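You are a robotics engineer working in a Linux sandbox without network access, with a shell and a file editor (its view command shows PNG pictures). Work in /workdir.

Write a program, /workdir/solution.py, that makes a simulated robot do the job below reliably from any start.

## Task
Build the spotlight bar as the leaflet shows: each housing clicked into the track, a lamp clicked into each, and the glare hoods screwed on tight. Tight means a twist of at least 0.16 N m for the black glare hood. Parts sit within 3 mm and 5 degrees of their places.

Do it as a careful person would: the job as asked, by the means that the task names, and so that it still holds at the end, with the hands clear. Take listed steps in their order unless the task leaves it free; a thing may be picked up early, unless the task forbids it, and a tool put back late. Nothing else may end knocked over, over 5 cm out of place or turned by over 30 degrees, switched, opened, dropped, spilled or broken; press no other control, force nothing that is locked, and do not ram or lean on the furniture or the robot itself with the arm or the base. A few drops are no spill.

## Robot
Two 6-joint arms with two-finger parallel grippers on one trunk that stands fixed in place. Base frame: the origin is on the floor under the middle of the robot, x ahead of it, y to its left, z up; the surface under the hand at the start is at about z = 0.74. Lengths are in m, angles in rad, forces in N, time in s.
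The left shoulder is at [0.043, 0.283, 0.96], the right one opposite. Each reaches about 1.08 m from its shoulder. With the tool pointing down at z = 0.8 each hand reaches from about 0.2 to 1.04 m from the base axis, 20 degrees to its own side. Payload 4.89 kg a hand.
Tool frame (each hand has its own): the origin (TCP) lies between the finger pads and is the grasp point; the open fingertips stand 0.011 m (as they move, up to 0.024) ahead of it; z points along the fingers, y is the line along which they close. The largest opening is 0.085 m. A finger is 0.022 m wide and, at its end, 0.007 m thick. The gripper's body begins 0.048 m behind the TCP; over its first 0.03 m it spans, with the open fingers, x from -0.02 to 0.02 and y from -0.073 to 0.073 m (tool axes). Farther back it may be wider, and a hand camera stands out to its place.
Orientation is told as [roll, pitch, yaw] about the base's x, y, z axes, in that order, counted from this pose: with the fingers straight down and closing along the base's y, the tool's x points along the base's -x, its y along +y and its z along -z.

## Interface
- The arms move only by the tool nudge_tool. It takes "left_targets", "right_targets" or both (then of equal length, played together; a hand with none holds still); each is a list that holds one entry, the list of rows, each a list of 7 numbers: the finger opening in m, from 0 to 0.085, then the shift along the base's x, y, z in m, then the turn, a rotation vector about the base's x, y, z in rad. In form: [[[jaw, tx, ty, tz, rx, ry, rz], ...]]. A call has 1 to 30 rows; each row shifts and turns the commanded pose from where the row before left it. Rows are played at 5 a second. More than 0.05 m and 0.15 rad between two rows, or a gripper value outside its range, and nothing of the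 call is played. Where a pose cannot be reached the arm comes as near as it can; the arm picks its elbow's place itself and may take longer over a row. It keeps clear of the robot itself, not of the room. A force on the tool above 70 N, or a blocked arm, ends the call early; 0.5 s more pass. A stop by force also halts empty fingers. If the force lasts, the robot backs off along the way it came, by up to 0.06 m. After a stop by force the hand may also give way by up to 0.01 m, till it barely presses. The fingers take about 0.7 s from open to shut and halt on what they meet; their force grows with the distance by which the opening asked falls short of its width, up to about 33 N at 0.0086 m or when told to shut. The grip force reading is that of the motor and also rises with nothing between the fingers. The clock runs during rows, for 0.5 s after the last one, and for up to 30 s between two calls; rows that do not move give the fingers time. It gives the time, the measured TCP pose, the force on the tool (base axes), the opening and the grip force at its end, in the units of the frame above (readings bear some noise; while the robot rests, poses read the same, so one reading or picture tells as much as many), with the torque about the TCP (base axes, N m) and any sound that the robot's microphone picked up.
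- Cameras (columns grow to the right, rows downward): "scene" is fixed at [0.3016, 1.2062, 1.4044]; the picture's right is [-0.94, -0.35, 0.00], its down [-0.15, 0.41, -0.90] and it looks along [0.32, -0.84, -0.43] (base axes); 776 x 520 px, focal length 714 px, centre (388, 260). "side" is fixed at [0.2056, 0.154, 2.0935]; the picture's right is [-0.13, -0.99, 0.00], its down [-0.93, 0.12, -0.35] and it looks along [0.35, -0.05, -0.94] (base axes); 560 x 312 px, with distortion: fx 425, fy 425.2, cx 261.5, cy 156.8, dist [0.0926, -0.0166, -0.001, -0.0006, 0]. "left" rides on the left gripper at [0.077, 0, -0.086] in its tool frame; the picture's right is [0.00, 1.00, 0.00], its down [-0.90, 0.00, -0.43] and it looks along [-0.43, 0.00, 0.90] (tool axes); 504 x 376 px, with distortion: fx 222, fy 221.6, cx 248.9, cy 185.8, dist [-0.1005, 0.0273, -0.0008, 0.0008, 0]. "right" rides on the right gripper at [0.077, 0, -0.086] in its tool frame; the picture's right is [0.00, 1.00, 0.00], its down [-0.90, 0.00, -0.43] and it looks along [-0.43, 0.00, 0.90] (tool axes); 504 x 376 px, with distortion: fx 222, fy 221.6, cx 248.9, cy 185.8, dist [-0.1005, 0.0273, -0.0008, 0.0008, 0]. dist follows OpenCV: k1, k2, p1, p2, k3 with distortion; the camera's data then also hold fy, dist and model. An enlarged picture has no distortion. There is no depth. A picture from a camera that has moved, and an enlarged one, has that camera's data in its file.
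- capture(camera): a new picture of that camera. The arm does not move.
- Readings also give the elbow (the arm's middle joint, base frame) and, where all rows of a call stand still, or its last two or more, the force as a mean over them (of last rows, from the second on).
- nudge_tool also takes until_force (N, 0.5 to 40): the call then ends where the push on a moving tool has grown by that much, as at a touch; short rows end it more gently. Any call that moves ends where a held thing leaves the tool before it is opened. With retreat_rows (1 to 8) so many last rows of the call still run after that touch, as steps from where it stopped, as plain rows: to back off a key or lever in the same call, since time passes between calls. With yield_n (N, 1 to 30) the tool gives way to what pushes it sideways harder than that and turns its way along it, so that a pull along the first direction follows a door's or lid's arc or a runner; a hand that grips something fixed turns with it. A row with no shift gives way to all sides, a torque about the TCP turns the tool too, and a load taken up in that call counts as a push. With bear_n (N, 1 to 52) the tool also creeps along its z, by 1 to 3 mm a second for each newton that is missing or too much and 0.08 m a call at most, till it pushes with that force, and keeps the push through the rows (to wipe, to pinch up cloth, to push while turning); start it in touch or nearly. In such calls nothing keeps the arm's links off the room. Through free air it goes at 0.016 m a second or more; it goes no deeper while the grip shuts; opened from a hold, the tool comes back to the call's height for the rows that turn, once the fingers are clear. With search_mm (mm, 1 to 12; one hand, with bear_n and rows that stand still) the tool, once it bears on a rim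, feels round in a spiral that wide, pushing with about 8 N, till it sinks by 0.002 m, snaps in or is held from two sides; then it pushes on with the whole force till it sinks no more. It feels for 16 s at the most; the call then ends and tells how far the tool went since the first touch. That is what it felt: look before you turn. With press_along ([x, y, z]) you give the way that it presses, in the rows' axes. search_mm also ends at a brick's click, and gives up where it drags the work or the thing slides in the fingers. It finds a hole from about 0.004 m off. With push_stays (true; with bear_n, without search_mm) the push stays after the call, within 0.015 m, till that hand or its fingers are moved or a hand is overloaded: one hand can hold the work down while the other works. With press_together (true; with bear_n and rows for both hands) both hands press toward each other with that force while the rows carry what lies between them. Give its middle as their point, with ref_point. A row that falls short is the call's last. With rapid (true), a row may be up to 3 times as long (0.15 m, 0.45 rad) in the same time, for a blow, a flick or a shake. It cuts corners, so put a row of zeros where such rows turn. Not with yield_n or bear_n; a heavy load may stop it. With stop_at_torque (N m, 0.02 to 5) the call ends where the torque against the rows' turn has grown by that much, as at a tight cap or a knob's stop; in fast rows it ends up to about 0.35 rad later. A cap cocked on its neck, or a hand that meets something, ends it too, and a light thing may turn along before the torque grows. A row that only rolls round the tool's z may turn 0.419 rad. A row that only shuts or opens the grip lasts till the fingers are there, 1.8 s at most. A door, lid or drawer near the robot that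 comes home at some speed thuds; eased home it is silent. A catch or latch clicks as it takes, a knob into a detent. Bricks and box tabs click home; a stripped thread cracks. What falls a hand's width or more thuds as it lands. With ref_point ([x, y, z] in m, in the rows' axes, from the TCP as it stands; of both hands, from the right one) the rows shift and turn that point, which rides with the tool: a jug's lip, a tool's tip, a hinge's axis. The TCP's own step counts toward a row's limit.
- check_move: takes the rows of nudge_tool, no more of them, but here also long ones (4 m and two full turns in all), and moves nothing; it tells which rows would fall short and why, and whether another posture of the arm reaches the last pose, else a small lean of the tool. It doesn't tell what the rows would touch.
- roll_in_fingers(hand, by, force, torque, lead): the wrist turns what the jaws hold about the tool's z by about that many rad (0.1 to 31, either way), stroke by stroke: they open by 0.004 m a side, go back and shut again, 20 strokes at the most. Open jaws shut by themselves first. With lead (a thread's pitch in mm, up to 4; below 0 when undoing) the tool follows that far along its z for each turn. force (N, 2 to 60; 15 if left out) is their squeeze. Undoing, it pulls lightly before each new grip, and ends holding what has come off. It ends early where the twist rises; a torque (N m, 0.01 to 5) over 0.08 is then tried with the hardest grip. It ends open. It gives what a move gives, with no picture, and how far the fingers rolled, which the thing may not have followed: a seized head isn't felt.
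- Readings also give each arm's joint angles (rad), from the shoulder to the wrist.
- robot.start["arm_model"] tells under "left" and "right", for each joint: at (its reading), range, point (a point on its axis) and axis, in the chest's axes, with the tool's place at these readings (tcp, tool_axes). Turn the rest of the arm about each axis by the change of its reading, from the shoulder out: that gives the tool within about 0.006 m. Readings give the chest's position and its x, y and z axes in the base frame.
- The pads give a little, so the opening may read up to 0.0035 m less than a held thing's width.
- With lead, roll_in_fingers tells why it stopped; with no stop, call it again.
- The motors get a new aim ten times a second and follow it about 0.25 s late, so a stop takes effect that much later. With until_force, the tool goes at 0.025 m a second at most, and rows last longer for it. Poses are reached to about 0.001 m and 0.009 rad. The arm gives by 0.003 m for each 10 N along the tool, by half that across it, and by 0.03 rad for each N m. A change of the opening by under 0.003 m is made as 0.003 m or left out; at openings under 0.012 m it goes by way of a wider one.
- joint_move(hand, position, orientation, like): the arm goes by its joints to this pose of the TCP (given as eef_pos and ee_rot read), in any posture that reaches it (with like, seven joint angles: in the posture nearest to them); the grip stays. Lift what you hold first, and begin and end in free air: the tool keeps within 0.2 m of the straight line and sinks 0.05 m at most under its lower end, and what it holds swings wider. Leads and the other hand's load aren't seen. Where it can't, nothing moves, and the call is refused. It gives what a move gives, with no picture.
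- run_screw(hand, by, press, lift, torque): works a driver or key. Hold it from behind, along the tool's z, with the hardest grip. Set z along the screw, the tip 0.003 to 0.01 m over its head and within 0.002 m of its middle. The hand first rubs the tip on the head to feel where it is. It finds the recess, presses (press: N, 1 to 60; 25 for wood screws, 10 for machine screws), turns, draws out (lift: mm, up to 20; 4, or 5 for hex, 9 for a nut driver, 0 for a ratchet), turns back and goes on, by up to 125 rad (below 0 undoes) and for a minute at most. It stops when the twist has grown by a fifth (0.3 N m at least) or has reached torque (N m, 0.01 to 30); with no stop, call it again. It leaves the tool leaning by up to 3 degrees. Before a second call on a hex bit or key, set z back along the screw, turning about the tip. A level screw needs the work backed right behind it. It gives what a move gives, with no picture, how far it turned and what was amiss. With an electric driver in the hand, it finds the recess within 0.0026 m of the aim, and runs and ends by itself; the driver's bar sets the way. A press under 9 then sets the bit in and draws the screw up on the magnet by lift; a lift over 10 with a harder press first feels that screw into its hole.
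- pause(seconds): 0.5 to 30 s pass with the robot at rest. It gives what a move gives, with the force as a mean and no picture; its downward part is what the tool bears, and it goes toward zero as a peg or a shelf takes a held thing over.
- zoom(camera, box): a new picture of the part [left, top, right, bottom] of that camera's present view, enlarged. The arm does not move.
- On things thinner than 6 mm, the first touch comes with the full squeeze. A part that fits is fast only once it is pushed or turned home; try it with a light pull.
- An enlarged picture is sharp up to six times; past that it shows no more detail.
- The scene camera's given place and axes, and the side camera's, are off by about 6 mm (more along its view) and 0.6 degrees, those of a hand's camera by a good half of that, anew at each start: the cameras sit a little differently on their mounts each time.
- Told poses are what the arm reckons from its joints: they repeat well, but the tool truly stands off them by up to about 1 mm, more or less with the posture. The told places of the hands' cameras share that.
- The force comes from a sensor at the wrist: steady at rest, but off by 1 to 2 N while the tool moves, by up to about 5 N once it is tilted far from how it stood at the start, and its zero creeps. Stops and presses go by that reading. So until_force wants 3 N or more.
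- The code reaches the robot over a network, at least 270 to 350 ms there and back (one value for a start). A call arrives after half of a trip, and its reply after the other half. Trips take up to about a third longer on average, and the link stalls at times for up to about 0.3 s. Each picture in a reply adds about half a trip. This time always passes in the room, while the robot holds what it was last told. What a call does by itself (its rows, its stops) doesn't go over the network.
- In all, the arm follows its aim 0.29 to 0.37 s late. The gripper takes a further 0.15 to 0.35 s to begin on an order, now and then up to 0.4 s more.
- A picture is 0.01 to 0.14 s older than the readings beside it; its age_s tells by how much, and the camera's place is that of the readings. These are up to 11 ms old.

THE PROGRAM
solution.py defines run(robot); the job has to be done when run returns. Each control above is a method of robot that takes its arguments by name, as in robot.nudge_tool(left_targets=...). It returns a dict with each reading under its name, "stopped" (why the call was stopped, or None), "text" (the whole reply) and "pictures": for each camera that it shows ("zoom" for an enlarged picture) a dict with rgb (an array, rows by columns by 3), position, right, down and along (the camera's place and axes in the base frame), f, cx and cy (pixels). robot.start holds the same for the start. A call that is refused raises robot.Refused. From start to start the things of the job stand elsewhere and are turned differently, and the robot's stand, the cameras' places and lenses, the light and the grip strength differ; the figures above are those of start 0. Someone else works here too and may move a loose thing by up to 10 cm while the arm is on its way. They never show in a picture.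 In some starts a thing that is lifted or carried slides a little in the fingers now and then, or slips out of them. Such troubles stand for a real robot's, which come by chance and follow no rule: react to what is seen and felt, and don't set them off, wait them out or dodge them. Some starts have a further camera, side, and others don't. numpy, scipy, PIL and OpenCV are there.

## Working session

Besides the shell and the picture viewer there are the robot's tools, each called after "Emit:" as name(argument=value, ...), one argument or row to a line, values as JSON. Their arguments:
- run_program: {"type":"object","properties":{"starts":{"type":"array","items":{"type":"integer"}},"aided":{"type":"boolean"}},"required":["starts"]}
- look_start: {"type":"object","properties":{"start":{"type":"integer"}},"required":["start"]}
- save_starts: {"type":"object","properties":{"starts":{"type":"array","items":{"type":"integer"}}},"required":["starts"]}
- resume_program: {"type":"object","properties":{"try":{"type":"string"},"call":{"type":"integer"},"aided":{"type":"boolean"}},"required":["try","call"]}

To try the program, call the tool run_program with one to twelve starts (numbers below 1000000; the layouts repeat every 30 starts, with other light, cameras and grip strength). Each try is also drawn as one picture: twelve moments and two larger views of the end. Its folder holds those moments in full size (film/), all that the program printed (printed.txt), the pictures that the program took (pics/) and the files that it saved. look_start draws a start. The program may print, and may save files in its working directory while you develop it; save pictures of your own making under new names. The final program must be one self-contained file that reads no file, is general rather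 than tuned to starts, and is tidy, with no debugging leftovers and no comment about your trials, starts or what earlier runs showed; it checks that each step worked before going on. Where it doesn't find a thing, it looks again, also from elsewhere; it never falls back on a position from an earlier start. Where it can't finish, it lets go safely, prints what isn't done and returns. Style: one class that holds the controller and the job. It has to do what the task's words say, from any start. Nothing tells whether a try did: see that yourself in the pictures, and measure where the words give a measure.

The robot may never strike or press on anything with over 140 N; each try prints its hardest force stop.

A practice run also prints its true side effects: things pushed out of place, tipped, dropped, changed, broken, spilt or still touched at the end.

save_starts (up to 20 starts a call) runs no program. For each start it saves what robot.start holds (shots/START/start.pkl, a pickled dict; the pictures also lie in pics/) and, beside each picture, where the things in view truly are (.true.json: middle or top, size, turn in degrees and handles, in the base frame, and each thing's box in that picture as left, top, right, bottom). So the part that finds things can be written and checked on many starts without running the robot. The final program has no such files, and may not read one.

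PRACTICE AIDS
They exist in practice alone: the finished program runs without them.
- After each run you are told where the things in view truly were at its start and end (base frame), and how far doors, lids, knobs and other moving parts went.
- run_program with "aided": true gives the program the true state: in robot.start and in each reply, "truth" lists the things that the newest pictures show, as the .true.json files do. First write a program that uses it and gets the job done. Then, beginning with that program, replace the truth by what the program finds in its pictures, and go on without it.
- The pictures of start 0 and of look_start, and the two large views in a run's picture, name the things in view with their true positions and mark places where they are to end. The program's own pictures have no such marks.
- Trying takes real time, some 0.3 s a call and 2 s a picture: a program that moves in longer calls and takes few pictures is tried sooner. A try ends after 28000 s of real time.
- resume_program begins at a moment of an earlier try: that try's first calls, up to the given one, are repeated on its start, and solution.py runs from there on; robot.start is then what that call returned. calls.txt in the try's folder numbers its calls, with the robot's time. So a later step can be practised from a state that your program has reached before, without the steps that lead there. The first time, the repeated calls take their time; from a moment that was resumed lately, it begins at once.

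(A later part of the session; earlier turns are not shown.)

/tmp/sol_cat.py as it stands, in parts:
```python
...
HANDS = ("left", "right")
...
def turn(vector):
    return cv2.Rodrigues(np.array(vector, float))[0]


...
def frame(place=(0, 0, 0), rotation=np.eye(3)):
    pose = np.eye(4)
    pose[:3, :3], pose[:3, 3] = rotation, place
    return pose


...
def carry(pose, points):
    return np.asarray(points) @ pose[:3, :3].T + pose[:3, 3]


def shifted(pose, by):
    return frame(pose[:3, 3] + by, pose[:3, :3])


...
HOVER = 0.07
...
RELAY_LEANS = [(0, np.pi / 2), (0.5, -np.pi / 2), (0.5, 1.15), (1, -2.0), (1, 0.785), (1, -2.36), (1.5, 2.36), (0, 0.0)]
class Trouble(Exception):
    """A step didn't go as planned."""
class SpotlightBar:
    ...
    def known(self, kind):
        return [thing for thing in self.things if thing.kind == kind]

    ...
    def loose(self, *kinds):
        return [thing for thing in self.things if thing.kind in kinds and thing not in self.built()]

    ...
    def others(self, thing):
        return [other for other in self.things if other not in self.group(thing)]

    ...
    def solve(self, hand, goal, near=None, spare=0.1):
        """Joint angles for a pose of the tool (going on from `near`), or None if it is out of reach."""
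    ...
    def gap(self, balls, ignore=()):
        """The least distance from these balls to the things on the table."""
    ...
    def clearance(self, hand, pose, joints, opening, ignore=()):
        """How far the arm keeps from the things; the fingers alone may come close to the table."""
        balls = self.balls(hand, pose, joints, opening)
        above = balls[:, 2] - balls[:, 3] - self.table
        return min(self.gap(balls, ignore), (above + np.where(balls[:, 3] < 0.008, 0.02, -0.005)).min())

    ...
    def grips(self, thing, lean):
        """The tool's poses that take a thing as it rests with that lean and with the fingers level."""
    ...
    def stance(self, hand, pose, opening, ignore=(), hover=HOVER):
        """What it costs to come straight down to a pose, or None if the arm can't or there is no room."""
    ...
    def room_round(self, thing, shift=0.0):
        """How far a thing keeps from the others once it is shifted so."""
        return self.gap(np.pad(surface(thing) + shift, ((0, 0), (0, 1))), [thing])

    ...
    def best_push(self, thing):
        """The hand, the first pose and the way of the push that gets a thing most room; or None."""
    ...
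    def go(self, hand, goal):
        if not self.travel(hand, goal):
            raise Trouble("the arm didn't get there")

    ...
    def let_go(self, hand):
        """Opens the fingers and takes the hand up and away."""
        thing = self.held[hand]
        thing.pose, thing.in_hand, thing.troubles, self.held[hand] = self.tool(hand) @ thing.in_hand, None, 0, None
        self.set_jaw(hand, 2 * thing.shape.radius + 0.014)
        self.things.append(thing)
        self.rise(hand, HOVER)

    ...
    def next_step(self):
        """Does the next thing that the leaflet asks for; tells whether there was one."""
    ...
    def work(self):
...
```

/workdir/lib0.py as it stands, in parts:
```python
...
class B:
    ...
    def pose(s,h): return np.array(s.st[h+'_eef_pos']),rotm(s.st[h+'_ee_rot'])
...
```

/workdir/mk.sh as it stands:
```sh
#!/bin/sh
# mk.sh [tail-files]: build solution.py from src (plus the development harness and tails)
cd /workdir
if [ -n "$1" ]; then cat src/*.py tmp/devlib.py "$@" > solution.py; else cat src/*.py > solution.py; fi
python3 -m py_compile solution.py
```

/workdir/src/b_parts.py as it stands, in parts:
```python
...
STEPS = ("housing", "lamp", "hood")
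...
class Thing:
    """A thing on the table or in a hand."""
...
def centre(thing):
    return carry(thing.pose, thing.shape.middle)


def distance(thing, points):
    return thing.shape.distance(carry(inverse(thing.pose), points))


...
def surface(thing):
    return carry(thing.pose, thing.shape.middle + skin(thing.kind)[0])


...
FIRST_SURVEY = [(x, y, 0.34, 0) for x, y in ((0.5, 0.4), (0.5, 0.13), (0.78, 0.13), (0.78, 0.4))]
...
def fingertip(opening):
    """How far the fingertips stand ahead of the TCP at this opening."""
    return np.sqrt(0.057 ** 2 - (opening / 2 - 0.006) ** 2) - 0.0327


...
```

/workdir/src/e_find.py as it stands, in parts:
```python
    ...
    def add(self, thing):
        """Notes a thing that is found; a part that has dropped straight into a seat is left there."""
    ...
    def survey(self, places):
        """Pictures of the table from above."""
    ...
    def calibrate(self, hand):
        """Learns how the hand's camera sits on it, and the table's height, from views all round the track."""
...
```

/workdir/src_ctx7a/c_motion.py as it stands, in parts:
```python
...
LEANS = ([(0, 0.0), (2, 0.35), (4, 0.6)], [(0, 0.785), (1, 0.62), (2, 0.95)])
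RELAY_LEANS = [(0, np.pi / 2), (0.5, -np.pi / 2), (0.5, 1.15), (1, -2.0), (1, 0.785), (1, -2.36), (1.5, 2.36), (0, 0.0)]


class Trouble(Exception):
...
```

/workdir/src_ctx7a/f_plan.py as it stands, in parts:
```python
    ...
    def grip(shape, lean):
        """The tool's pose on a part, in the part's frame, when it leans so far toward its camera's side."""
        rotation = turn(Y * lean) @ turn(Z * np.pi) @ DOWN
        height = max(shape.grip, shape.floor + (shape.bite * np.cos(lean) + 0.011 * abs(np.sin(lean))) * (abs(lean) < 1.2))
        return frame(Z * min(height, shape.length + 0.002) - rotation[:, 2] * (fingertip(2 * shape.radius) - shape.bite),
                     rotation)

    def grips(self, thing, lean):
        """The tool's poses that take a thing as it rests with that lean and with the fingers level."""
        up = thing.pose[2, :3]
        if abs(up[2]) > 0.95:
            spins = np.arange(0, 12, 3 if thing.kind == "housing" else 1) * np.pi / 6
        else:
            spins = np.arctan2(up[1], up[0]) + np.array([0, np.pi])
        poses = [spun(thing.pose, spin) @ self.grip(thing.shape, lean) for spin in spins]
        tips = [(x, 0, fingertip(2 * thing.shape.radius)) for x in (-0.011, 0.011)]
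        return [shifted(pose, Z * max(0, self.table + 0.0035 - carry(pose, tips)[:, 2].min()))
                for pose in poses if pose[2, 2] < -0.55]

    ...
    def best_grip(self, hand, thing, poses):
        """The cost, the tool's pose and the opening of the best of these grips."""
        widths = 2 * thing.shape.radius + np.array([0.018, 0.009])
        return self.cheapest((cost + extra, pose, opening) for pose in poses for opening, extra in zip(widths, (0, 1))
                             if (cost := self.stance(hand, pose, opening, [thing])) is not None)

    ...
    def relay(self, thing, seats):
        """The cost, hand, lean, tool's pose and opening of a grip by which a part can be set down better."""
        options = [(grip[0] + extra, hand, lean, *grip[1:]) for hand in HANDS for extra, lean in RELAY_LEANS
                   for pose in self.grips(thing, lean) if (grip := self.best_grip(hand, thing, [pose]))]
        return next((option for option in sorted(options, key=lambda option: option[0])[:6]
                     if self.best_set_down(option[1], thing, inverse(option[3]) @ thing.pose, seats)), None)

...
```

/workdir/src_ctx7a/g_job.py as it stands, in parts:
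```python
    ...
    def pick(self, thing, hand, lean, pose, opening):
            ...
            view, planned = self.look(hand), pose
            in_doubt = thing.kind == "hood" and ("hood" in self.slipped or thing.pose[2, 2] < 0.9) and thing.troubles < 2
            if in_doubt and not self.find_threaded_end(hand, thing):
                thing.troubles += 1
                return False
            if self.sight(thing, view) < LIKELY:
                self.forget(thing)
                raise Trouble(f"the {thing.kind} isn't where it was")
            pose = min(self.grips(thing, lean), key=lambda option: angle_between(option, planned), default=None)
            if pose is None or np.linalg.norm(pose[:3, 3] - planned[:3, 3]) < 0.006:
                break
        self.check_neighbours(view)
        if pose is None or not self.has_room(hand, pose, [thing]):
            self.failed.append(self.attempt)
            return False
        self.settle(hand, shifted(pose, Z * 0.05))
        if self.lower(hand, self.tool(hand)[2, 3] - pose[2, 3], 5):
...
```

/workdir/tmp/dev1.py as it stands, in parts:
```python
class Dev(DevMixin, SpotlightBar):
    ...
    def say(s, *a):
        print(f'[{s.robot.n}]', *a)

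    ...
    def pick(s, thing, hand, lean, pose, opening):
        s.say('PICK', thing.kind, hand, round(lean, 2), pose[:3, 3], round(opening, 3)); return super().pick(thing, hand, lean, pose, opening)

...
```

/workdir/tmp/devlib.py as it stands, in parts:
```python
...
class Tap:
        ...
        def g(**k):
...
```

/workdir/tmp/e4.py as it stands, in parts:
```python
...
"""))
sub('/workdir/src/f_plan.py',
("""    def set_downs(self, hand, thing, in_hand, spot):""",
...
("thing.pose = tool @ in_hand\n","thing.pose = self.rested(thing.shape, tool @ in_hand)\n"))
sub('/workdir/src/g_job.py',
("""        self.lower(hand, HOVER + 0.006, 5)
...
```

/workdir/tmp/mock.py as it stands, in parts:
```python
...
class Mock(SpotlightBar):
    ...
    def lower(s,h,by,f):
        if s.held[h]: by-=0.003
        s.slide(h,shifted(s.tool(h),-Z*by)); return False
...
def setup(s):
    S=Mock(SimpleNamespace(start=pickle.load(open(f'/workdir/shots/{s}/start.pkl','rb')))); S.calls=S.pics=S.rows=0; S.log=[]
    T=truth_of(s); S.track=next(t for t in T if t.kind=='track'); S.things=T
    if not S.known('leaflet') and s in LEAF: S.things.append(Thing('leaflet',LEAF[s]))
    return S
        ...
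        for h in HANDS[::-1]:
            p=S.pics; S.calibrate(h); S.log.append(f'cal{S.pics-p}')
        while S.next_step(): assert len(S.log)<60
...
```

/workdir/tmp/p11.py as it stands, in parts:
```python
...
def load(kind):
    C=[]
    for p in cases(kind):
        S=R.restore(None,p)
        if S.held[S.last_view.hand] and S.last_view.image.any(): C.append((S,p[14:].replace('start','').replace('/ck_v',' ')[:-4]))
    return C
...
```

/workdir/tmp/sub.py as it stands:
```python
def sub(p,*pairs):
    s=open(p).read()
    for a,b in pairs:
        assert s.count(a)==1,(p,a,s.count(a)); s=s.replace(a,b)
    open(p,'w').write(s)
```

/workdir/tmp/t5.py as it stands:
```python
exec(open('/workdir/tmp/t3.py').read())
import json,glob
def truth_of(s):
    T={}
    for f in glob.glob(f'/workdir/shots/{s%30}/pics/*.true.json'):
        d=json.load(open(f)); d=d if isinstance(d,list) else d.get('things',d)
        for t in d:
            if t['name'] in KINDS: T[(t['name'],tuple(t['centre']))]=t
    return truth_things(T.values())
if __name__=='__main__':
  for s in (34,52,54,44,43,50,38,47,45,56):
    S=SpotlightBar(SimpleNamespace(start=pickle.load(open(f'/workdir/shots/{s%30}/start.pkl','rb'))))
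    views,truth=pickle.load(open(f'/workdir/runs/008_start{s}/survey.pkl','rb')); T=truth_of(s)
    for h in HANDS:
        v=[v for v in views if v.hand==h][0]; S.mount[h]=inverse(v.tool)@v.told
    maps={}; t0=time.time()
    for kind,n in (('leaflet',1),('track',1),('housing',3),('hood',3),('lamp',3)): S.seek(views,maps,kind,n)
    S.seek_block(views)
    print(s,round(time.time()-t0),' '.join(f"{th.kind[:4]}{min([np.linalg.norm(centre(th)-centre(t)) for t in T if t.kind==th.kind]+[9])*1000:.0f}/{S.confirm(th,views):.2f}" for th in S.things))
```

```bash
cd /workdir && cat > tmp/mock2.py <<'E'
exec(open('/workdir/tmp/mock.py').read().split("if __name__=='__main__':\n  for s")[0])
def moved(S,rng,kind=None):
    """shift the farthest-out part outward-ish by up to 10 cm"""
    for _ in range(200):
        L=S.loose(*STEPS) if kind is None else S.loose(kind)
        L=[t for t in L if t.kind!='lamp']
        far=sorted(L,key=lambda t:-min(np.linalg.norm(centre(t)[:2]-[0.04,sy*0.283]) for sy in (1,-1)))
        t=far[rng.integers(2)]; p=t.pose
        a=rng.uniform(-1.2,1.2); d=rng.uniform(0.06,0.1)
        c=centre(t); t.pose=frame(c+d*turn(Z*a)@X,turn(Z*rng.uniform(-0.5,0.5)))@frame(-c)@p
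        if S.room_round(t)>0.005: return t
        t.pose=p
def play_out(S):
    try:
        S.bar_known=True
        for _ in range(40):
            if not S.next_step(): break
        else: return 'LOOP'
        return 'ok'
    except Trouble as e: return 'TROUBLE '+str(e)
if __name__=='__main__':
  for n in map(int,sys.argv[1:]):
    S=setup(n%30); rng=np.random.default_rng(n); t=moved(S,rng); t0=time.time()
    d=(t.kind,np.round(centre(t)[:2],3).tolist()) if t else None
    res=play_out(S)
    print(n,d,res,f'{time.time()-t0:.0f}s',' '.join(S.log),flush=True)
E
(timeout 560 python3 tmp/mock2.py $(seq 0 2 29) > tmp/m2a.txt 2>&1 &) ; timeout 560 python3 tmp/mock2.py $(seq 1 2 29) > tmp/m2b.txt 2>&1; cat tmp/m2a.txt tmp/m2b.txt | cut -c1-260
```

```text
0 ('hood', [0.819, 0.345]) ok 10s hou:l0.8 hou:l0.8 hou:l0.9 lam:r0.0 lam:l0.0 lam:r0.0 hoo:l0.0 [l4.5/0.0] hoo:l0.0 [l4.5/0.0] hoo:r0.0 [l4.5/0.0]
2 ('hood', [0.858, -0.301]) ok 10s hou:l0.8 hou:l0.8 hou:l0.8 lam:r0.0 lam:l0.0 lam:l0.0 hoo:r0.0 [r4.5/0.0] hoo:l0.0 [l4.5/0.0] hoo:r0.3 [l4.5/0.0]
4 ('hood', [0.831, -0.098]) ok 10s hou:r0.8 hou:r0.8 hou:l0.8 lam:r0.0 lam:r0.0 lam:r0.0 hoo:r0.0 [r4.5/0.0] hoo:l0.0 [r4.5/0.0] hoo:r0.0 [l4.5/0.0]
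6 ('housing', [0.88, 0.266]) ok 10s hou:l0.8 hou:l0.8 hou:l0.8 lam:r0.0 lam:r0.0 lam:r0.3 hoo:l0.0 [r4.5/0.0] hoo:r0.0 [r4.5/0.0] hoo:l0.0 [l4.5/0.0]
8 ('housing', [0.813, 0.309]) ok 9s hou:l0.8 hou:r0.8 hou:l1.6 DOWN hou:l0.8 lam:r0.0 lam:r0.0 lam:r0.0 hoo:r0.0 [l4.5/0.0] hoo:l0.0 [r4.5/0.0] hoo:r0.0 [r4.5/0.0]
10 ('housing', [1.034, 0.238]) TROUBLE no housing could be taken 2s hou:r0.8 hou:l0.8
12 ('hood', [0.873, 0.314]) ok 8s hou:l0.8 hou:l0.8 hou:l0.8 lam:r0.0 lam:r0.0 lam:r0.0 hoo:l0.0 [l4.5/0.0] hoo:r0.0 [r4.5/0.0] hoo:l0.0 [r4.5/0.0]
14 ('housing', [0.744, 0.081]) ok 9s hou:l0.8 hou:l0.8 hou:l-2.4 DOWN hou:r0.8 lam:r0.0 lam:r0.3 lam:r0.6 hoo:l0.0 [l4.5/0.0] hoo:l0.0 [l4.5/0.0] hoo:r0.0 [r4.5/0.0]
16 ('hood', [0.873, 0.084]) ok 7s hou:l0.8 hou:l0.8 hou:l0.9 lam:r0.0 lam:r0.0 lam:r0.3 hoo:r0.0 [l4.5/0.0] hoo:r0.0 [l4.5/0.0] hoo:l0.0 [l4.5/0.0]
18 ('housing', [0.844, 0.487]) ok 9s hou:l0.8 hou:l0.8 hou:l0.8 lam:l0.0 lam:r0.0 lam:r0.0 hoo:l0.0 [l4.5/0.0] hoo:r0.0 [l4.5/0.0] hoo:r0.0 [r4.5/0.0]
20 ('housing', [0.864, -0.161]) ok 9s hou:l0.8 hou:r1.6 DOWN hou:r0.8 hou:r1.6 DOWN hou:r0.8 lam:r0.0 lam:r0.0 lam:r0.0 hoo:l0.0 [r4.5/0.0] hoo:r0.0 [l4.5/0.0] hoo:r0.0 [r4.5/0.0]
22 ('housing', [0.776, 0.164]) ok 8s hou:l0.8 hou:l0.8 hou:l0.8 lam:r0.0 lam:r0.0 lam:r0.0 hoo:r0.0 [r4.5/0.0] hoo:r0.0 [r4.5/0.0] hoo:r0.0 [r4.5/0.0]
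24 ('housing', [0.875, 0.013]) ok 8s hou:l0.8 hou:l0.8 hou:r-2.0 DOWN hou:r0.8 lam:r0.0 lam:r0.0 lam:r0.0 hoo:l0.0 [l4.5/0.0] hoo:l0.0 [r4.5/0.0] hoo:r0.0 [r4.5/0.0]
26 ('hood', [0.931, 0.097]) ok 7s hou:l0.8 hou:l0.8 hou:l-2.0 DOWN hou:l0.8 lam:r0.0 lam:r0.0 lam:r0.3 hoo:l0.0 [l4.5/0.0] hoo:l0.0 [l4.5/0.0] hoo:l0.3 [r4.5/0.0]
1 ('housing', [0.958, 0.243]) ok 11s hou:l0.8 hou:l0.8 hou:l-2.0 DOWN hou:l0.8 lam:r0.0 lam:r0.0 lam:r0.0 hoo:l0.0 [r4.5/0.0] hoo:r0.0 [r4.5/0.0] hoo:r0.0 [l4.5/0.0]
3 ('hood', [0.75, -0.081]) ok 9s hou:l0.8 hou:l0.8 hou:l1.6 DOWN hou:l0.8 lam:r0.0 lam:r0.0 lam:r0.0 hoo:l0.0 [r4.5/0.0] hoo:r0.0 [l4.5/0.0] hoo:l0.0 [l4.5/0.0]
5 ('hood', [0.814, -0.08]) ok 11s hou:l0.8 hou:l0.8 hou:l0.9 lam:r0.0 lam:r0.0 lam:r0.0 hoo:l0.0 [r4.5/0.0] hoo:r0.0 [l4.5/0.0] hoo:r0.0 [r4.5/0.0]
7 ('housing', [0.921, 0.33]) ok 10s hou:l0.8 hou:l0.9 hou:l1.6 DOWN hou:l0.8 lam:r0.0 lam:r0.0 lam:r0.0 hoo:l0.0 [r4.5/0.0] hoo:r0.0 [r4.5/0.0] hoo:r0.0 [r4.5/0.0]
9 ('housing', [0.703, 0.287]) ok 8s hou:l0.8 hou:r0.8 hou:l0.8 lam:r0.0 lam:r0.0 lam:r0.0 hoo:r0.0 [r4.5/0.0] hoo:l0.0 [l4.5/0.0] hoo:l0.0 [l4.5/0.0]
11 ('housing', [0.73, 0.461]) ok 9s hou:l0.8 hou:l0.8 hou:l0.8 lam:r0.0 lam:r0.3 lam:l0.3 hoo:l0.0 [l4.5/0.0] hoo:r0.0 [l4.5/0.0] hoo:l0.0 [l4.5/0.0]
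13 ('hood', [0.738, 0.543]) ok 9s hou:l0.8 hou:l0.8 hou:l1.6 DOWN hou:l0.8 lam:r0.0 lam:r0.0 lam:l0.3 hoo:l0.0 [l4.5/0.0] hoo:l0.0 [l4.5/0.0] hoo:l0.0 [l4.5/0.0]
15 ('housing', [0.793, 0.083]) ok 8s hou:r0.8 hou:l0.8 hou:r0.8 lam:r0.0 lam:r0.0 lam:r0.0 hoo:l0.0 [l4.5/0.0] hoo:l0.0 [r4.5/0.0] hoo:r0.0 [r4.5/0.0]
17 ('housing', [0.867, 0.274]) ok 9s hou:r0.8 hou:l0.8 hou:l1.6 DOWN hou:l0.8 lam:r0.0 lam:r0.0 lam:r0.0 hoo:l0.0 [l4.5/0.0] hoo:l0.0 [r4.5/0.0] hoo:l0.0 [r4.5/0.0]
19 ('housing', [0.89, 0.413]) ok 8s hou:l0.8 hou:l0.8 hou:l0.8 lam:r0.0 lam:r0.0 lam:r0.0 hoo:r0.0 [l4.5/0.0] hoo:l0.0 [r4.5/0.0] hoo:r0.0 [r4.5/0.0]
21 ('housing', [1.034, 0.451]) TROUBLE no housing could be taken 1s hou:l0.8 hou:l0.8
23 ('housing', [0.971, 0.493]) ok 10s hou:l0.8 hou:l0.8 hou:l-2.4 DOWN hou:r0.8 lam:l0.0 lam:r0.0 lam:l0.0 hoo:l0.0 [l4.5/0.0] hoo:r0.0 [r4.5/0.0] hoo:l0.0 [l4.5/0.0]
25 ('housing', [0.9, 0.036]) ok 8s hou:l0.8 hou:r0.8 hou:l-2.0 DOWN hou:r0.8 lam:r0.0 lam:r0.0 lam:r0.0 hoo:l0.0 [l4.5/0.0] hoo:r0.0 [r4.5/0.0] hoo:r0.0 [l4.5/0.0]
27 ('housing', [0.972, 0.264]) TROUBLE no housing could be taken 1s hou:r0.8 hou:l0.8
29 ('hood', [0.81, -0.44]) ok 8s hou:l0.8 hou:l0.8 hou:l0.8 lam:r0.0 lam:r0.0 lam:r0.0 hoo:l0.0 [r4.5/0.0] hoo:r0.0 [l4.5/0.0] hoo:r0.0 [r4.5/0.0]
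```

```bash
cd /workdir && cat > tmp/mock3.py <<'E'
exec(open('/workdir/tmp/mock2.py').read().split("if __name__=='__main__':\n  for n")[0])
for n in map(int,sys.argv[1:]):
    S=setup(n%30); rng=np.random.default_rng(n); t=moved(S,rng); t0=time.time()
    print(n,t.kind,centre(t),'axis',t.pose[:3,2],'leaflet',[centre(l) for l in S.known('leaflet')],'room',S.room_round(t))
    for hand in HANDS:
        for e,lean in RELAY_LEANS:
            for p in S.grips(t,lean):
                j=S.solve(hand,p); a=j is not None and S.solve(hand,shifted(p,Z*HOVER),j) is not None
                print('  ',hand,round(lean,2),p[:3,2].round(2),'ik',j is not None,a,'room',None if j is None else round(S.clearance(hand,p,j,0.054,[t]),3))
    r=S.best_push(t); print('push',r and (r[0],r[2]),time.time()-t0)
E
python3 tmp/mock3.py 10 21 27 2>&1 | grep -v "right"
```

```text
10 housing [1.0337 0.2375 0.7625] axis [-0.315  -0.9491  0.    ] leaflet [] room 0.1
   left 1.57 [-0.  0. -1.] ik False False room None
   left -1.57 [-0.  0. -1.] ik False False room None
   left 1.15 [ 0.13  0.39 -0.91] ik False False room None
   left -2.0 [-0.13 -0.39 -0.91] ik False False room None
   left 0.79 [ 0.22  0.67 -0.71] ik False False room None
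   left -2.36 [-0.22 -0.67 -0.7 ] ik False False room None
   left 2.36 [-0.22 -0.67 -0.7 ] ik False False room None
push ('left', array([ 0.023 , -0.0554,  0.    ])) 0.8430085182189941
21 housing [1.0336 0.4512 0.7625] axis [0.4154 0.9097 0.    ] leaflet [] room 0.1
   left 1.57 [ 0. -0. -1.] ik False False room None
   left -1.57 [ 0. -0. -1.] ik False False room None
   left 1.15 [-0.17 -0.37 -0.91] ik False False room None
   left -2.0 [ 0.17  0.38 -0.91] ik False False room None
   left 0.79 [-0.29 -0.64 -0.71] ik False False room None
   left -2.36 [ 0.29  0.65 -0.7 ] ik False False room None
   left 2.36 [ 0.29  0.65 -0.7 ] ik False False room None
push ('left', array([-0.023 , -0.0554,  0.    ])) 0.6152269840240479
27 housing [0.9725 0.264  0.7625] axis [0.1064 0.9943 0.    ] leaflet [] room 0.1
   left 1.57 [ 0. -0. -1.] ik False False room None
   left -1.57 [ 0. -0. -1.] ik False False room None
   left 1.15 [-0.04 -0.41 -0.91] ik False False room None
   left -2.0 [ 0.04  0.41 -0.91] ik False False room None
   left 0.79 [-0.08 -0.7  -0.71] ik False False room None
   left -2.36 [ 0.08  0.71 -0.7 ] ik False False room None
   left 2.36 [ 0.08  0.71 -0.7 ] ik False False room None
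push ('left', array([-0.0424, -0.0424,  0.    ])) 0.43959617614746094
```

```bash
cd /workdir && cat > tmp/lay.py <<'E'
exec(open('/workdir/tmp/mock.py').read().split("if __name__=='__main__':\n  for s")[0])
LAY={}
for d in sorted(glob.glob('/workdir/runs/02[789]_start*')):
    if not os.path.isdir(d): continue
    s=int(d.split('start')[1]); f=sorted(glob.glob(d+'/things_*.pkl'),key=lambda f:int(f.split('_')[-1][:-4]))[1]
    LAY.setdefault(s%30,pickle.load(open(f,'rb')))
def things_of(s): return [Thing(k,p.copy()) for k,p in LAY[s]]
def gapxy(a,b):
    return min(distance(b,surface(a)).min(),distance(a,surface(b)).min())
if __name__=='__main__':
    for s in sorted(LAY):
        T=things_of(s); g={}
        for a,b in itertools.combinations(T,2):
            if {a.kind,b.kind}<={'lamp','block'}: continue
            k=tuple(sorted((a.kind[:4],b.kind[:4]))); g[k]=min(g.get(k,9),gapxy(a,b))
        f=lambda t:'%s(%.2f,%.2f,%d)'%(t.kind[:4],*centre(t)[:2],np.degrees(np.arctan2(*t.pose[1::-1,2 if t.kind=='housing' else 0])))
        print(s,' '.join(f(t) for t in T if t.kind!='lamp'),'| min',sorted((round(v*1000),k[0]+'-'+k[1]) for k,v in g.items())[:3])
E
python3 tmp/lay.py | sed 's/hous/h/g; s/hood/o/g; s/trac/T/g; s/leaf/L/g; s/bloc/B/g; s/(0\./(./g; s/,0\./,./g; s/,-0\./,-./g'
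```

```text
0 T(.76,.08,78) L(.90,.16,1) h(.64,.37,134) h(.88,.46,72) h(.50,.40,103) o(.58,.01,-176) o(.62,-.11,179) o(.77,.38,164) B(.72,-.25,154) | min [(26, 'h-L'), (32, 'o-T'), (44, 'o-h')]
1 T(.72,-.08,-85) L(.90,-.11,0) h(.59,.08,-54) h(.81,.34,45) h(.93,.19,-69) o(.56,-.11,179) o(.50,-.22,-168) o(.83,-.06,179) B(.59,-.37,23) | min [(25, 'h-L'), (31, 'o-L'), (34, 'h-T')]
2 T(.77,.02,-88) L(.86,.03,-1) h(.62,.06,-127) h(.44,.21,-101) h(.66,.30,100) o(.65,-.10,-178) o(.77,-.32,178) o(.48,.04,173) B(.57,-.27,177) | min [(36, 'L-T'), (44, 'h-T'), (63, 'o-T')]
3 T(.52,-.16,0) L(.88,-.09,0) h(.65,.30,-30) h(.51,.19,-96) h(.72,.12,-25) o(.57,-.40,179) o(.56,-.04,-178) o(.68,-.03,-175) B(.74,-.32,35) | min [(24, 'B-L'), (48, 'o-T'), (59, 'lamp-L')]
4 T(.68,-.10,-87) L(.88,-.08,0) h(.81,-.01,91) h(.50,.00,48) h(.43,.06,103) o(.80,-.16,-162) o(.53,-.21,173) o(.79,-.25,-175) B(.80,-.43,166) | min [(0, 'h-h'), (25, 'h-L'), (39, 'o-T')]
5 T(.67,-.05,-87) L(.87,-.03,0) h(.73,.25,27) h(.82,.10,48) h(.39,.27,85) o(.51,-.07,-168) o(.55,.21,-173) o(.78,-.01,177) B(.63,-.34,171) | min [(5, 'h-L'), (37, 'o-h'), (43, 'o-T')]
6 T(.75,.02,-83) L(.90,-.03,2) h(.74,.43,-32) h(.56,.09,-162) h(.81,.29,-162) o(.50,.35,-177) o(.57,-.24,-167) o(.58,.29,-168) B(.74,-.29,177) | min [(44, 'h-T'), (47, 'B-o'), (54, 'o-o')]
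7 T(.66,-.14,-2) L(.98,.04,1) h(.78,.11,1) h(.87,.25,153) h(.85,-.00,124) o(.58,.14,-178) o(.72,.00,178) o(.58,-.01,179) B(.83,-.31,5) | min [(36, 'h-h'), (38, 'h-L'), (42, 'o-h')]
8 T(.66,-.07,-88) L(.84,-.05,0) h(.78,.24,-61) h(.64,.38,-170) h(.76,.02,89) o(.47,.34,168) o(.77,-.21,176) o(.52,-.34,179) B(.70,-.34,166) | min [(21, 'B-T'), (29, 'h-T'), (31, 'o-L')]
9 T(.73,-.05,69) L(.87,-.01,-1) h(.63,.33,160) h(.47,.07,-95) h(.53,.20,79) o(.57,-.14,175) o(.43,-.20,-176) o(.49,-.08,-174) B(.67,-.35,166) | min [(31, 'h-h'), (32, 'L-T'), (49, 'o-o')]
10 T(.86,-.10,81) L(.97,-.19,1) h(.94,.26,-126) h(.69,.34,-131) h(.48,.18,145) o(.66,-.04,-178) o(.58,-.01,-176) o(.72,-.19,172) B(.72,-.38,9) | min [(39, 'o-o'), (41, 'L-T'), (44, 'B-T')]
11 T(.77,.12,-86) L(.89,.12,-3) h(.65,.46,16) h(.62,.30,2) h(.50,.27,-95) o(.55,-.16,-176) o(.66,.20,-179) o(.61,.12,-179) B(.78,-.30,166) | min [(32, 'h-h'), (37, 'o-o'), (46, 'L-T')]
12 T(.76,-.05,-89) L(.96,-.04,-4) h(.48,.03,-108) h(.88,.12,83) h(.53,.27,117) o(.72,.25,176) o(.63,-.16,-176) o(.84,.26,171) B(.79,-.36,-2) | min [(41, 'h-T'), (51, 'h-L'), (65, 'o-h')]
13 T(.74,.12,87) L(.92,.13,0) h(.55,.22,-47) h(.87,.23,56) h(.69,.38,93) o(.68,.47,176) o(.56,.10,178) o(.49,.35,174) B(.79,-.19,177) | min [(7, 'h-L'), (13, 'o-h'), (17, 'h-T')]
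14 T(.83,.09,86) L(.92,-.05,-2) h(.49,.15,-63) h(.70,.16,-81) h(.70,.28,91) o(.69,-.04,178) o(.41,-.05,-177) o(.44,.31,176) B(.73,-.28,154) | min [(19, 'h-h'), (51, 'L-T'), (59, 'h-T')]
15 T(.53,.15,-1) L(.92,-.04,0) h(.71,.28,-11) h(.74,.03,-155) h(.63,-.03,76) o(.59,-.17,177) o(.72,-.16,-178) B(.72,-.36,154) o(.81,.16,176) | min [(29, 'h-h'), (39, 'h-T'), (56, 'o-T')]
16 T(.72,.05,-90) L(.89,.05,-4) h(.72,.36,-82) h(.59,.37,-75) h(.56,.11,51) o(.87,-.24,-177) o(.45,-.08,-179) o(.81,.10,-179) B(.66,-.33,-3) | min [(27, 'o-T'), (50, 'o-L'), (56, 'h-T')]
17 T(.53,-.15,-1) L(.87,-.03,0) h(.82,.24,16) h(.63,.01,-171) h(.58,.19,141) o(.50,.09,174) o(.81,.02,-176) o(.68,.32,170) B(.63,-.32,174) | min [(28, 'o-L'), (47, 'h-L'), (70, 'o-h')]
18 T(.73,.03,87) L(.90,.08,0) h(.78,.45,125) h(.54,.38,42) h(.77,.31,154) o(.83,-.03,177) o(.50,-.14,171) o(.41,.11,-167) B(.63,-.26,166) | min [(35, 'o-T'), (36, 'o-L'), (41, 'h-T')]
19 T(.68,-.05,-89) L(1.12,-.04,0) h(.85,.35,-130) h(.82,.04,77) h(.83,.18,120) o(.50,-.07,174) o(.61,.24,178) B(.73,-.36,13) o(.57,.15,179) | min [(27, 'h-h'), (47, 'o-T'), (56, 'h-T')]
20 T(.67,-.11,-90) L(.87,-.08,0) h(.50,-.01,-42) h(.80,-.16,18) h(.79,.04,149) o(.78,-.27,-172) o(.73,.15,178) o(.54,.22,-177) B(.77,-.37,171) | min [(11, 'h-L'), (14, 'B-T'), (24, 'h-T')]
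21 T(.72,.11,82) L(.92,.12,0) h(.74,.46,-51) h(.50,.21,101) h(.95,.43,89) o(.60,.12,-179) o(.84,.21,175) o(.46,.09,-178) B(.74,-.21,36) | min [(42, 'h-L'), (44, 'o-h'), (44, 'o-T')]
22 T(.71,-.17,65) L(.87,-.03,-3) h(.52,.26,119) h(.61,.13,-34) h(.68,.18,43) B(.68,-.45,160) o(.51,-.02,172) o(.49,-.25,-179) o(.51,-.17,-170) | min [(5, 'h-h'), (34, 'L-T'), (37, 'o-o')]
23 T(.77,.08,-89) L(.97,.07,0) h(.89,.10,-121) h(.60,.47,-88) h(.91,.47,101) o(.65,.00,177) o(.61,.22,173) o(.73,.34,172) B(.68,-.20,176) | min [(24, 'h-L'), (36, 'h-T'), (38, 'o-T')]
24 T(.68,-.09,1) L(.92,-.12,0) h(.73,.22,-58) h(.79,.03,-33) h(.72,.07,47) o(.54,.05,178) o(.58,-.28,178) o(.43,-.25,177) B(.69,-.42,160) | min [(6, 'h-h'), (29, 'L-T'), (39, 'h-T')]
25 T(.75,-.03,-89) L(.97,-.02,0) h(.57,.07,-37) h(.78,.25,-178) h(.88,.10,49) o(.65,-.10,-177) o(.88,-.10,178) o(.88,.24,-169) B(.83,-.30,5) | min [(27, 'o-h'), (33, 'o-T'), (34, 'h-T')]
26 T(.76,.04,-87) L(.95,.03,1) h(.97,.40,-21) h(.80,.51,-111) h(.52,.31,123) o(.64,.18,179) o(.88,.13,-179) o(.56,-.02,-178) B(.71,-.26,5) | min [(37, 'o-L'), (53, 'o-T'), (60, 'B-T')]
27 T(.67,.01,-87) L(.87,-.03,0) h(.65,.33,124) h(.46,.22,139) h(.91,.29,93) o(.45,-.14,-167) o(.57,.00,177) o(.79,.03,-177) B(.71,-.34,14) | min [(34, 'o-T'), (50, 'o-L'), (53, 'h-L')]
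28 T(.65,.09,-84) L(.85,.09,-3) h(.80,.49,-58) h(.47,.22,65) h(.51,.41,-156) o(.77,.14,179) o(.50,-.02,-178) o(.77,.00,179) B(.60,-.20,177) | min [(36, 'o-L'), (56, 'o-T'), (61, 'B-T')]
29 T(.67,-.05,-87) L(.86,-.07,3) h(.54,.32,-107) h(.37,.12,-125) h(.77,-.06,95) o(.54,.01,178) o(.73,-.44,179) o(.55,.18,-179) B(.75,-.35,11) | min [(28, 'B-o'), (31, 'h-T'), (36, 'B-L')]
```

```bash
cd /workdir && cat > tmp/mock4.py <<'E'
exec(open('/workdir/tmp/lay.py').read().split("if __name__=='__main__':\n    for s")[0])
class M2(Mock):
    def best_push(s,t):
        r=super().best_push(t); s.pushed=(t,r); return r
    def push_free(s,things):
        r=super().push_free(things)
        if r:
            t,(h,p,way)=s.pushed; t.pose=shifted(t.pose,way*0.9); s.log.append('PUSH:'+t.kind[:3])
        return r
    def forget(s,t): s.log.append('forget')
    def get_bearings(s): s.bar_known=True
    def note_trouble(s,t):
        s.log.append('<'+str(t)+'>')
        s.failed += [s.attempt] if s.attempt else []; s.attempt=None
        for load in filter(None, s.held.values()): load.troubles += 1
def jit(T,rng,d,a):
    c=centre(T[0]); m=frame(c+[*rng.uniform(-d,d,2),0],turn(Z*rng.uniform(-a,a)))@frame(-c)
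    for t in T: t.pose=m@t.pose
    return T
def random_layout(n):
    rng=np.random.default_rng(n); A=things_of(rng.integers(30))
    out=[t for t in A if t.kind=='leaflet']
    def put(make,gap):
        for _ in range(500):
            T=make()
            if all(gapxy(t,o)>(0.004 if {t.kind,o.kind}<={'housing','leaflet'} else gap) for t in T for o in out) and all(np.linalg.norm(centre(t)[:2]-[0.04,0.283*np.sign(centre(t)[1])])<0.95 for t in T): out.extend(T); return
        raise RuntimeError
    put(lambda:jit([Thing('track',t.pose) for t in A if t.kind=='track'],rng,0.03,0.15),0.025)
    put(lambda:jit([t for t in things_of(rng.integers(30)) if t.kind in('lamp','block')],rng,0.03,0.2),0.014)
    for kind in ['housing']*3+['hood']*3:
        put(lambda:jit([[t for t in things_of(rng.integers(30)) if t.kind==kind][rng.integers(3)]],rng,0.03,3.14),0.015)
    return out
def make(n):
    S=M2(SimpleNamespace(start=pickle.load(open(f'/workdir/shots/{n%30}/start.pkl','rb')),Refused=KeyError)); S.calls=S.pics=S.rows=0; S.log=[]
    S.things=random_layout(n); S.track=S.known('track')[0]; S.table=S.track.pose[2,3]; return S
if __name__=='__main__':
  for n in range(*map(int,sys.argv[1:])):
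    try: S=make(n)
    except RuntimeError: continue
    t0=time.time()
    S.survey(FIRST_SURVEY); S.log.append(f'sv{S.pics}')
    for h in HANDS[::-1]:
        p=S.pics; S.calibrate(h); S.log.append(f'cal{S.pics-p}')
    import io
    with contextlib.redirect_stdout(io.StringIO()): S.work()
    print(n,'ok' if len(S.fast)==9 else 'FAIL',f'{time.time()-t0:.0f}s',' '.join(S.log),flush=True)
E
export OMP_NUM_THREADS=1 OPENBLAS_NUM_THREADS=1
(nohup python3 tmp/mock4.py 0 300 2 > tmp/m4a.txt 2>&1 &) ; (nohup python3 tmp/mock4.py 1 300 2 > tmp/m4b.txt 2>&1 &); sleep 500; cat tmp/m4a.txt tmp/m4b.txt | wc -l; cat tmp/m4a.txt tmp/m4b.txt | grep -E "FAIL|<|NOWAY|Error|cal[0-3]|sv[0-7]" | cut -c1-400
```

```text
92
34 ok 11s sv8 cal5 cal5 IKFAIL hou:l0.8 hou:l0.8 hou:l0.9 lam:r0.0 lam:r0.0 lam:r0.0 hoo:l0.0 [r4.5/0.0] hoo:r0.0 [r4.5/0.0] hoo:r0.0 [r4.5/0.0]
83 ok 11s sv8 cal5 cal5 IKFAIL hou:l0.8 hou:l0.9 hou:l0.8 lam:r0.0 lam:r0.0 lam:r0.0 hoo:r0.0 [r4.5/0.0] hoo:l0.0 [l4.5/0.0] hoo:r0.0 [r4.5/0.0]
91 ok 11s sv8 cal5 cal5 IKFAIL hou:r0.8 hou:l0.8 hou:l0.8 lam:r0.0 lam:r0.0 lam:r0.0 hoo:r0.0 [r4.5/0.0] hoo:l0.0 [r4.5/0.0] hoo:r0.0 [r4.5/0.0]
```

```bash
cd /workdir && sleep 570; cat tmp/m4a.txt tmp/m4b.txt | wc -l
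```

```text
196
```

```bash
cd /workdir && sleep 560; cat tmp/m4a.txt tmp/m4b.txt | wc -l; cat tmp/m4a.txt tmp/m4b.txt | grep -E " FAIL|<|NOWAY|Error|cal[0-3]|sv[0-7]" | cut -c1-500; cat tmp/m4?.txt | grep -c IKFAIL;  cat tmp/m4?.txt | grep -c DOWN
```

```text
282
96 ok 12s sv8 cal5 cal5 hou:l0.8 hou:l0.9 forget PUSH:hou <no housing could be taken> hou:l0.8 lam:r0.0 lam:r0.0 lam:r0.0 hoo:r0.0 [l4.5/0.0] hoo:r0.0 [r4.5/0.0] hoo:r0.0 [r4.5/0.0]
160 ok 10s sv8 cal5 cal5 hou:l0.8 hou:l0.8 forget PUSH:hou <no housing could be taken> hou:l0.8 lam:r0.0 lam:r0.0 lam:r0.0 hoo:r0.0 [r4.5/0.0] hoo:l0.0 [r4.5/0.0] hoo:r0.0 [l4.5/0.0]
164 ok 12s sv8 cal5 cal5 hou:l0.8 hou:l0.8 forget PUSH:hou <no housing could be taken> hou:l0.8n lam:r0.0 lam:r0.0 lam:l0.0 hoo:l0.0 [l4.5/0.0] hoo:r0.0 [r4.5/0.0] hoo:l0.0 [l4.5/0.0]
172 ok 10s sv8 cal5 cal3 hou:l0.8 hou:r0.8 hou:r0.8 lam:r0.0 lam:r0.0 lam:r0.3 hoo:r0.0 [r4.5/0.0] hoo:r0.0 [r4.5/0.0] hoo:l0.3 [l2.1/0.3]
252 ok 16s sv8 cal5 cal5 hou:l0.8 hou:l0.8 forget PUSH:hou <no housing could be taken> hou:l1.6 DOWN hou:l0.8 lam:r0.0 lam:r0.0 lam:r0.0 hoo:l0.0 [l4.5/0.0] hoo:r0.0 [r4.5/0.0] hoo:l0.0 [l4.5/0.0]
203 ok 13s sv8 cal5 cal5 hou:l0.8 forget PUSH:hou <no housing could be taken> hou:l0.9 forget PUSH:hou <no housing could be taken> hou:l-1.6 DOWN hou:l0.8 lam:r0.0 lam:r0.0 lam:r0.0 hoo:r0.0 [r4.5/0.0] hoo:l0.0 [r4.5/0.0] hoo:r0.0 [l4.5/0.0]
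249 ok 21s sv8 cal5 cal5 hou:l0.8 forget PUSH:hou <no housing could be taken> hou:r0.8 forget PUSH:hou <no housing could be taken> hou:l1.6 DOWN hou:l0.8 lam:l0.0 lam:l0.0 lam:l0.0 hoo:r0.0 [r4.5/0.0] hoo:l0.0 [l4.5/0.0] hoo:l0.0 [l4.5/0.0]
6
91
```

```bash
cd /workdir && sleep 100; cat tmp/m4?.txt | wc -l; cat tmp/m4?.txt | grep -c " ok "; cat > tmp/mock5.py <<'E'
exec(open('/workdir/tmp/mock4.py').read().split("if __name__=='__main__':\n  for n")[0])
class M3(M2):
    def best_push(s,t):
        r=super().best_push(t); print('  push',t.kind,centre(t).round(3),'axis',t.pose[:3,2].round(2),'room',round(s.room_round(t),3),'shoulder',round(np.linalg.norm(centre(t)[:2]-[0.043,0.283]),3),r and r[2].round(3),[(o.kind,round(gapxy(t,o),3)) for o in s.others(t) if gapxy(t,o)<0.05]); return r
for n in map(int,sys.argv[1:]):
    S=make(n); S.__class__=M3; print(n); S.work()
E
python3 tmp/mock5.py 96 160 164 252 203 249 | grep -v Looking
```

```text
298
298
96
  push housing [0.558 0.226 0.763] axis [ 0.43 -0.9  -0.01] room 0.017 shoulder 0.518 [-0.042 -0.042  0.   ] [('hood', np.float64(0.017))]
160
  push housing [0.956 0.161 0.763] axis [-0.85 -0.53  0.01] room 0.014 shoulder 0.921 [-0.023  0.055  0.   ] [('leaflet', np.float64(0.014))]
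164
  push housing [0.844 0.025 0.763] axis [0.4  0.92 0.03] room 0.01 shoulder 0.842 [-0.023 -0.055  0.   ] [('leaflet', np.float64(0.01))]
252
  push housing [0.954 0.211 0.763] axis [0.96 0.27 0.01] room 0.007 shoulder 0.914 [-0.023  0.055  0.   ] [('leaflet', np.float64(0.007))]
203
  push housing [0.978 0.399 0.763] axis [0.04 1.   0.03] room 0.062 shoulder 0.942 [-0.042  0.042  0.   ] []
  push housing [0.896 0.253 0.762] axis [-1.    0.03 -0.03] room 0.017 shoulder 0.854 [0.   0.06 0.  ] [('leaflet', np.float64(0.017))]
249
  push housing [0.553 0.083 0.762] axis [-0.91  0.42  0.  ] room 0.018 shoulder 0.548 [-0.042 -0.042  0.   ] [('hood', np.float64(0.018))]
  push housing [0.963 0.404 0.763] axis [0.77 0.64 0.03] room 0.011 shoulder 0.928 [-0.023  0.055  0.   ] [('leaflet', np.float64(0.011))]
```

```bash
cd /workdir && cp -r src src_ctx8a && python3 - <<'E'
exec(open('tmp/sub.py').read())
sub('src/f_plan.py',('''    def grips(self, thing, lean):
        """The tool's poses that take a thing as it rests with that lean and with the fingers level."""
        up = thing.pose[2, :3]
''','''    def grips(self, thing, lean, slants=(0,)):
        """The tool's poses that take a thing as it rests with that lean, the fingers so far off the level."""
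        up, radius = thing.pose[2, :3], thing.shape.radius
'''),('''            spins = np.arctan2(up[1], up[0]) + np.array([0, np.pi])
''','''            spins = np.arctan2(up[1], up[0]) + np.add.outer(slants, [0, np.pi]).ravel()
'''),('''        tips = [(x, 0, fingertip(2 * thing.shape.radius)) for x in (-0.011, 0.011)]
''','''        tips = [(x, y * (radius + 0.016), fingertip(2 * radius)) for x in (-0.011, 0.011) for y in (-1, 1)]
'''),('''        options = [(grip[0] + extra, hand, lean, *grip[1:]) for hand in HANDS for extra, lean in RELAY_LEANS
                   for pose in self.grips(thing, lean) if (grip := self.best_grip(hand, thing, [pose]))]
''','''        options = [(grip[0] + extra + 20 * abs(pose[2, 1]), hand, lean, *grip[1:])
                   for hand in HANDS for extra, lean in RELAY_LEANS
                   for pose in self.grips(thing, lean, SLANTS) if (grip := self.best_grip(hand, thing, [pose]))]
'''))
sub('src/g_job.py',("pose = min(self.grips(thing, lean), key","pose = min(self.grips(thing, lean, SLANTS), key"))
sub('src/c_motion.py',("(1.5, 2.36), (0, 0.0)]\n","(1.5, 2.36), (0, 0.0)]\nSLANTS = (0, -0.35, 0.35)\n"))
E
sed -i 's/for p in S.grips(t,lean):/for p in S.grips(t,lean,SLANTS):/' tmp/mock3.py
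python3 tmp/mock3.py 10 21 27 2>&1 | grep -v "right" | grep -v "ik False"; python3 tmp/mock2.py 10 21 27
```

```text
10 housing [1.0337 0.2375 0.7625] axis [-0.315  -0.9491  0.    ] leaflet [] room 0.1
   left 1.57 [ 0.33 -0.11 -0.94] ik True True room 0.028
   left -1.57 [ 0.33 -0.11 -0.94] ik True True room 0.028
   left 1.15 [ 0.43  0.29 -0.86] ik True True room 0.027
push ('left', array([ 0.023 , -0.0554,  0.    ])) 1.2508816719055176
21 housing [1.0336 0.4512 0.7625] axis [0.4154 0.9097 0.    ] leaflet [] room 0.1
   left 1.57 [ 0.31 -0.14 -0.94] ik True True room 0.028
   left -1.57 [ 0.31 -0.14 -0.94] ik True True room 0.028
   left -2.0 [ 0.46  0.25 -0.85] ik True True room 0.027
   left -2.36 [ 0.51  0.55 -0.66] ik True True room 0.019
   left 2.36 [ 0.51  0.55 -0.66] ik True True room 0.019
push ('left', array([-0.023 , -0.0554,  0.    ])) 1.033128261566162
27 housing [0.9725 0.264  0.7625] axis [0.1064 0.9943 0.    ] leaflet [] room 0.1
   left 1.57 [ 0.34 -0.04 -0.94] ik True True room 0.028
   left -1.57 [ 0.34 -0.04 -0.94] ik True True room 0.028
   left 1.15 [ 0.27 -0.44 -0.86] ik True True room 0.027
   left -2.0 [ 0.35  0.38 -0.85] ik True True room 0.027
   left 0.79 [ 0.17 -0.73 -0.66] ik True True room 0.019
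   left -2.36 [ 0.32  0.68 -0.66] ik True True room 0.019
   left 2.36 [ 0.32  0.68 -0.66] ik True True room 0.019
push ('left', array([-0.0424, -0.0424,  0.    ])) 0.7706501483917236
10 ('housing', [1.034, 0.238]) ok 10s hou:r0.8 hou:l0.8 hou:l1.6 DOWN hou:l0.8 lam:r0.0 lam:r0.0 lam:r0.3 hoo:r0.0 [r4.5/0.0] hoo:r0.0 [r4.5/0.0] hoo:l0.3 [l2.1/0.4]
21 ('housing', [1.034, 0.451]) ok 12s hou:l0.8 hou:l0.8 hou:l1.6 DOWN hou:l0.8 lam:r0.0 lam:r0.0 lam:l0.3 hoo:r0.0 [r4.5/0.0] hoo:l0.0 [l4.5/0.0] hoo:l0.0 [l4.5/0.0]
27 ('housing', [0.972, 0.264]) ok 13s hou:r0.8 hou:l0.8 hou:l1.6 DOWN hou:l0.8 lam:r0.0 lam:r0.0 lam:r0.0 hoo:r0.0 [r4.5/0.0] hoo:l0.0 [l4.5/0.0] hoo:l0.0 [r4.5/0.0]
```

```bash
cd /workdir && cat > tmp/far.py <<'E'


class Far(Dev):
    done = False

    def next_step(s):
        if not s.done:
            s.done = True
            rng = np.random.default_rng(int(abs(s.track.pose[0, 3]) * 1e7))
            for _ in range(400):
                t = s.loose('housing')[rng.integers(3)]; hand = HANDS[int(centre(t)[1] < -0.1)]; side = 1 - 2 * HANDS.index(hand)
                slant = rng.choice([-0.35, 0.35])
                g = s.best_grip(hand, t, s.grips(t, np.pi / 2, (slant,))[:1])
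                if not g: continue
                c = centre(t); spot = np.array([rng.uniform(0.985, 1.03), side * rng.uniform(0.25, 0.5), c[2]])
                m = frame(spot, turn(Z * rng.uniform(-3.2, 3.2))) @ frame(-c)
                if s.gap(np.pad(carry(m, surface(t)), ((0, 0), (0, 1))), [t]) < 0.05 or s.stance(hand, m @ g[1], 0.063, [t]) is None: continue
                s.say('FAR', spot, (m @ t.pose)[:3, 2])
                if s.pick(t, hand, np.pi / 2, g[1], g[2]):
                    s.go(hand, shifted(m @ g[1], Z * HOVER)); s.lower(hand, HOVER + 0.006, 5); s.let_go(hand); s.forget(t); s.last_seen.clear()
                    raise Trouble('FAR placed')
        return super().next_step()


Dev0, Dev = Dev, Far
E
./mk.sh tmp/dev1.py tmp/far.py; python3 - <<'E'
import cv2,numpy as np
ims=[cv2.resize(cv2.imread(f'/workdir/shots/{s}/pics/000_scene.png'),(582,390)) for s in (2,8,10,28)]
cv2.imwrite('/workdir/tmp/m.png',np.vstack([np.hstack(ims[:2]),np.hstack(ims[2:])]))
E
```

```text
(no output)
```

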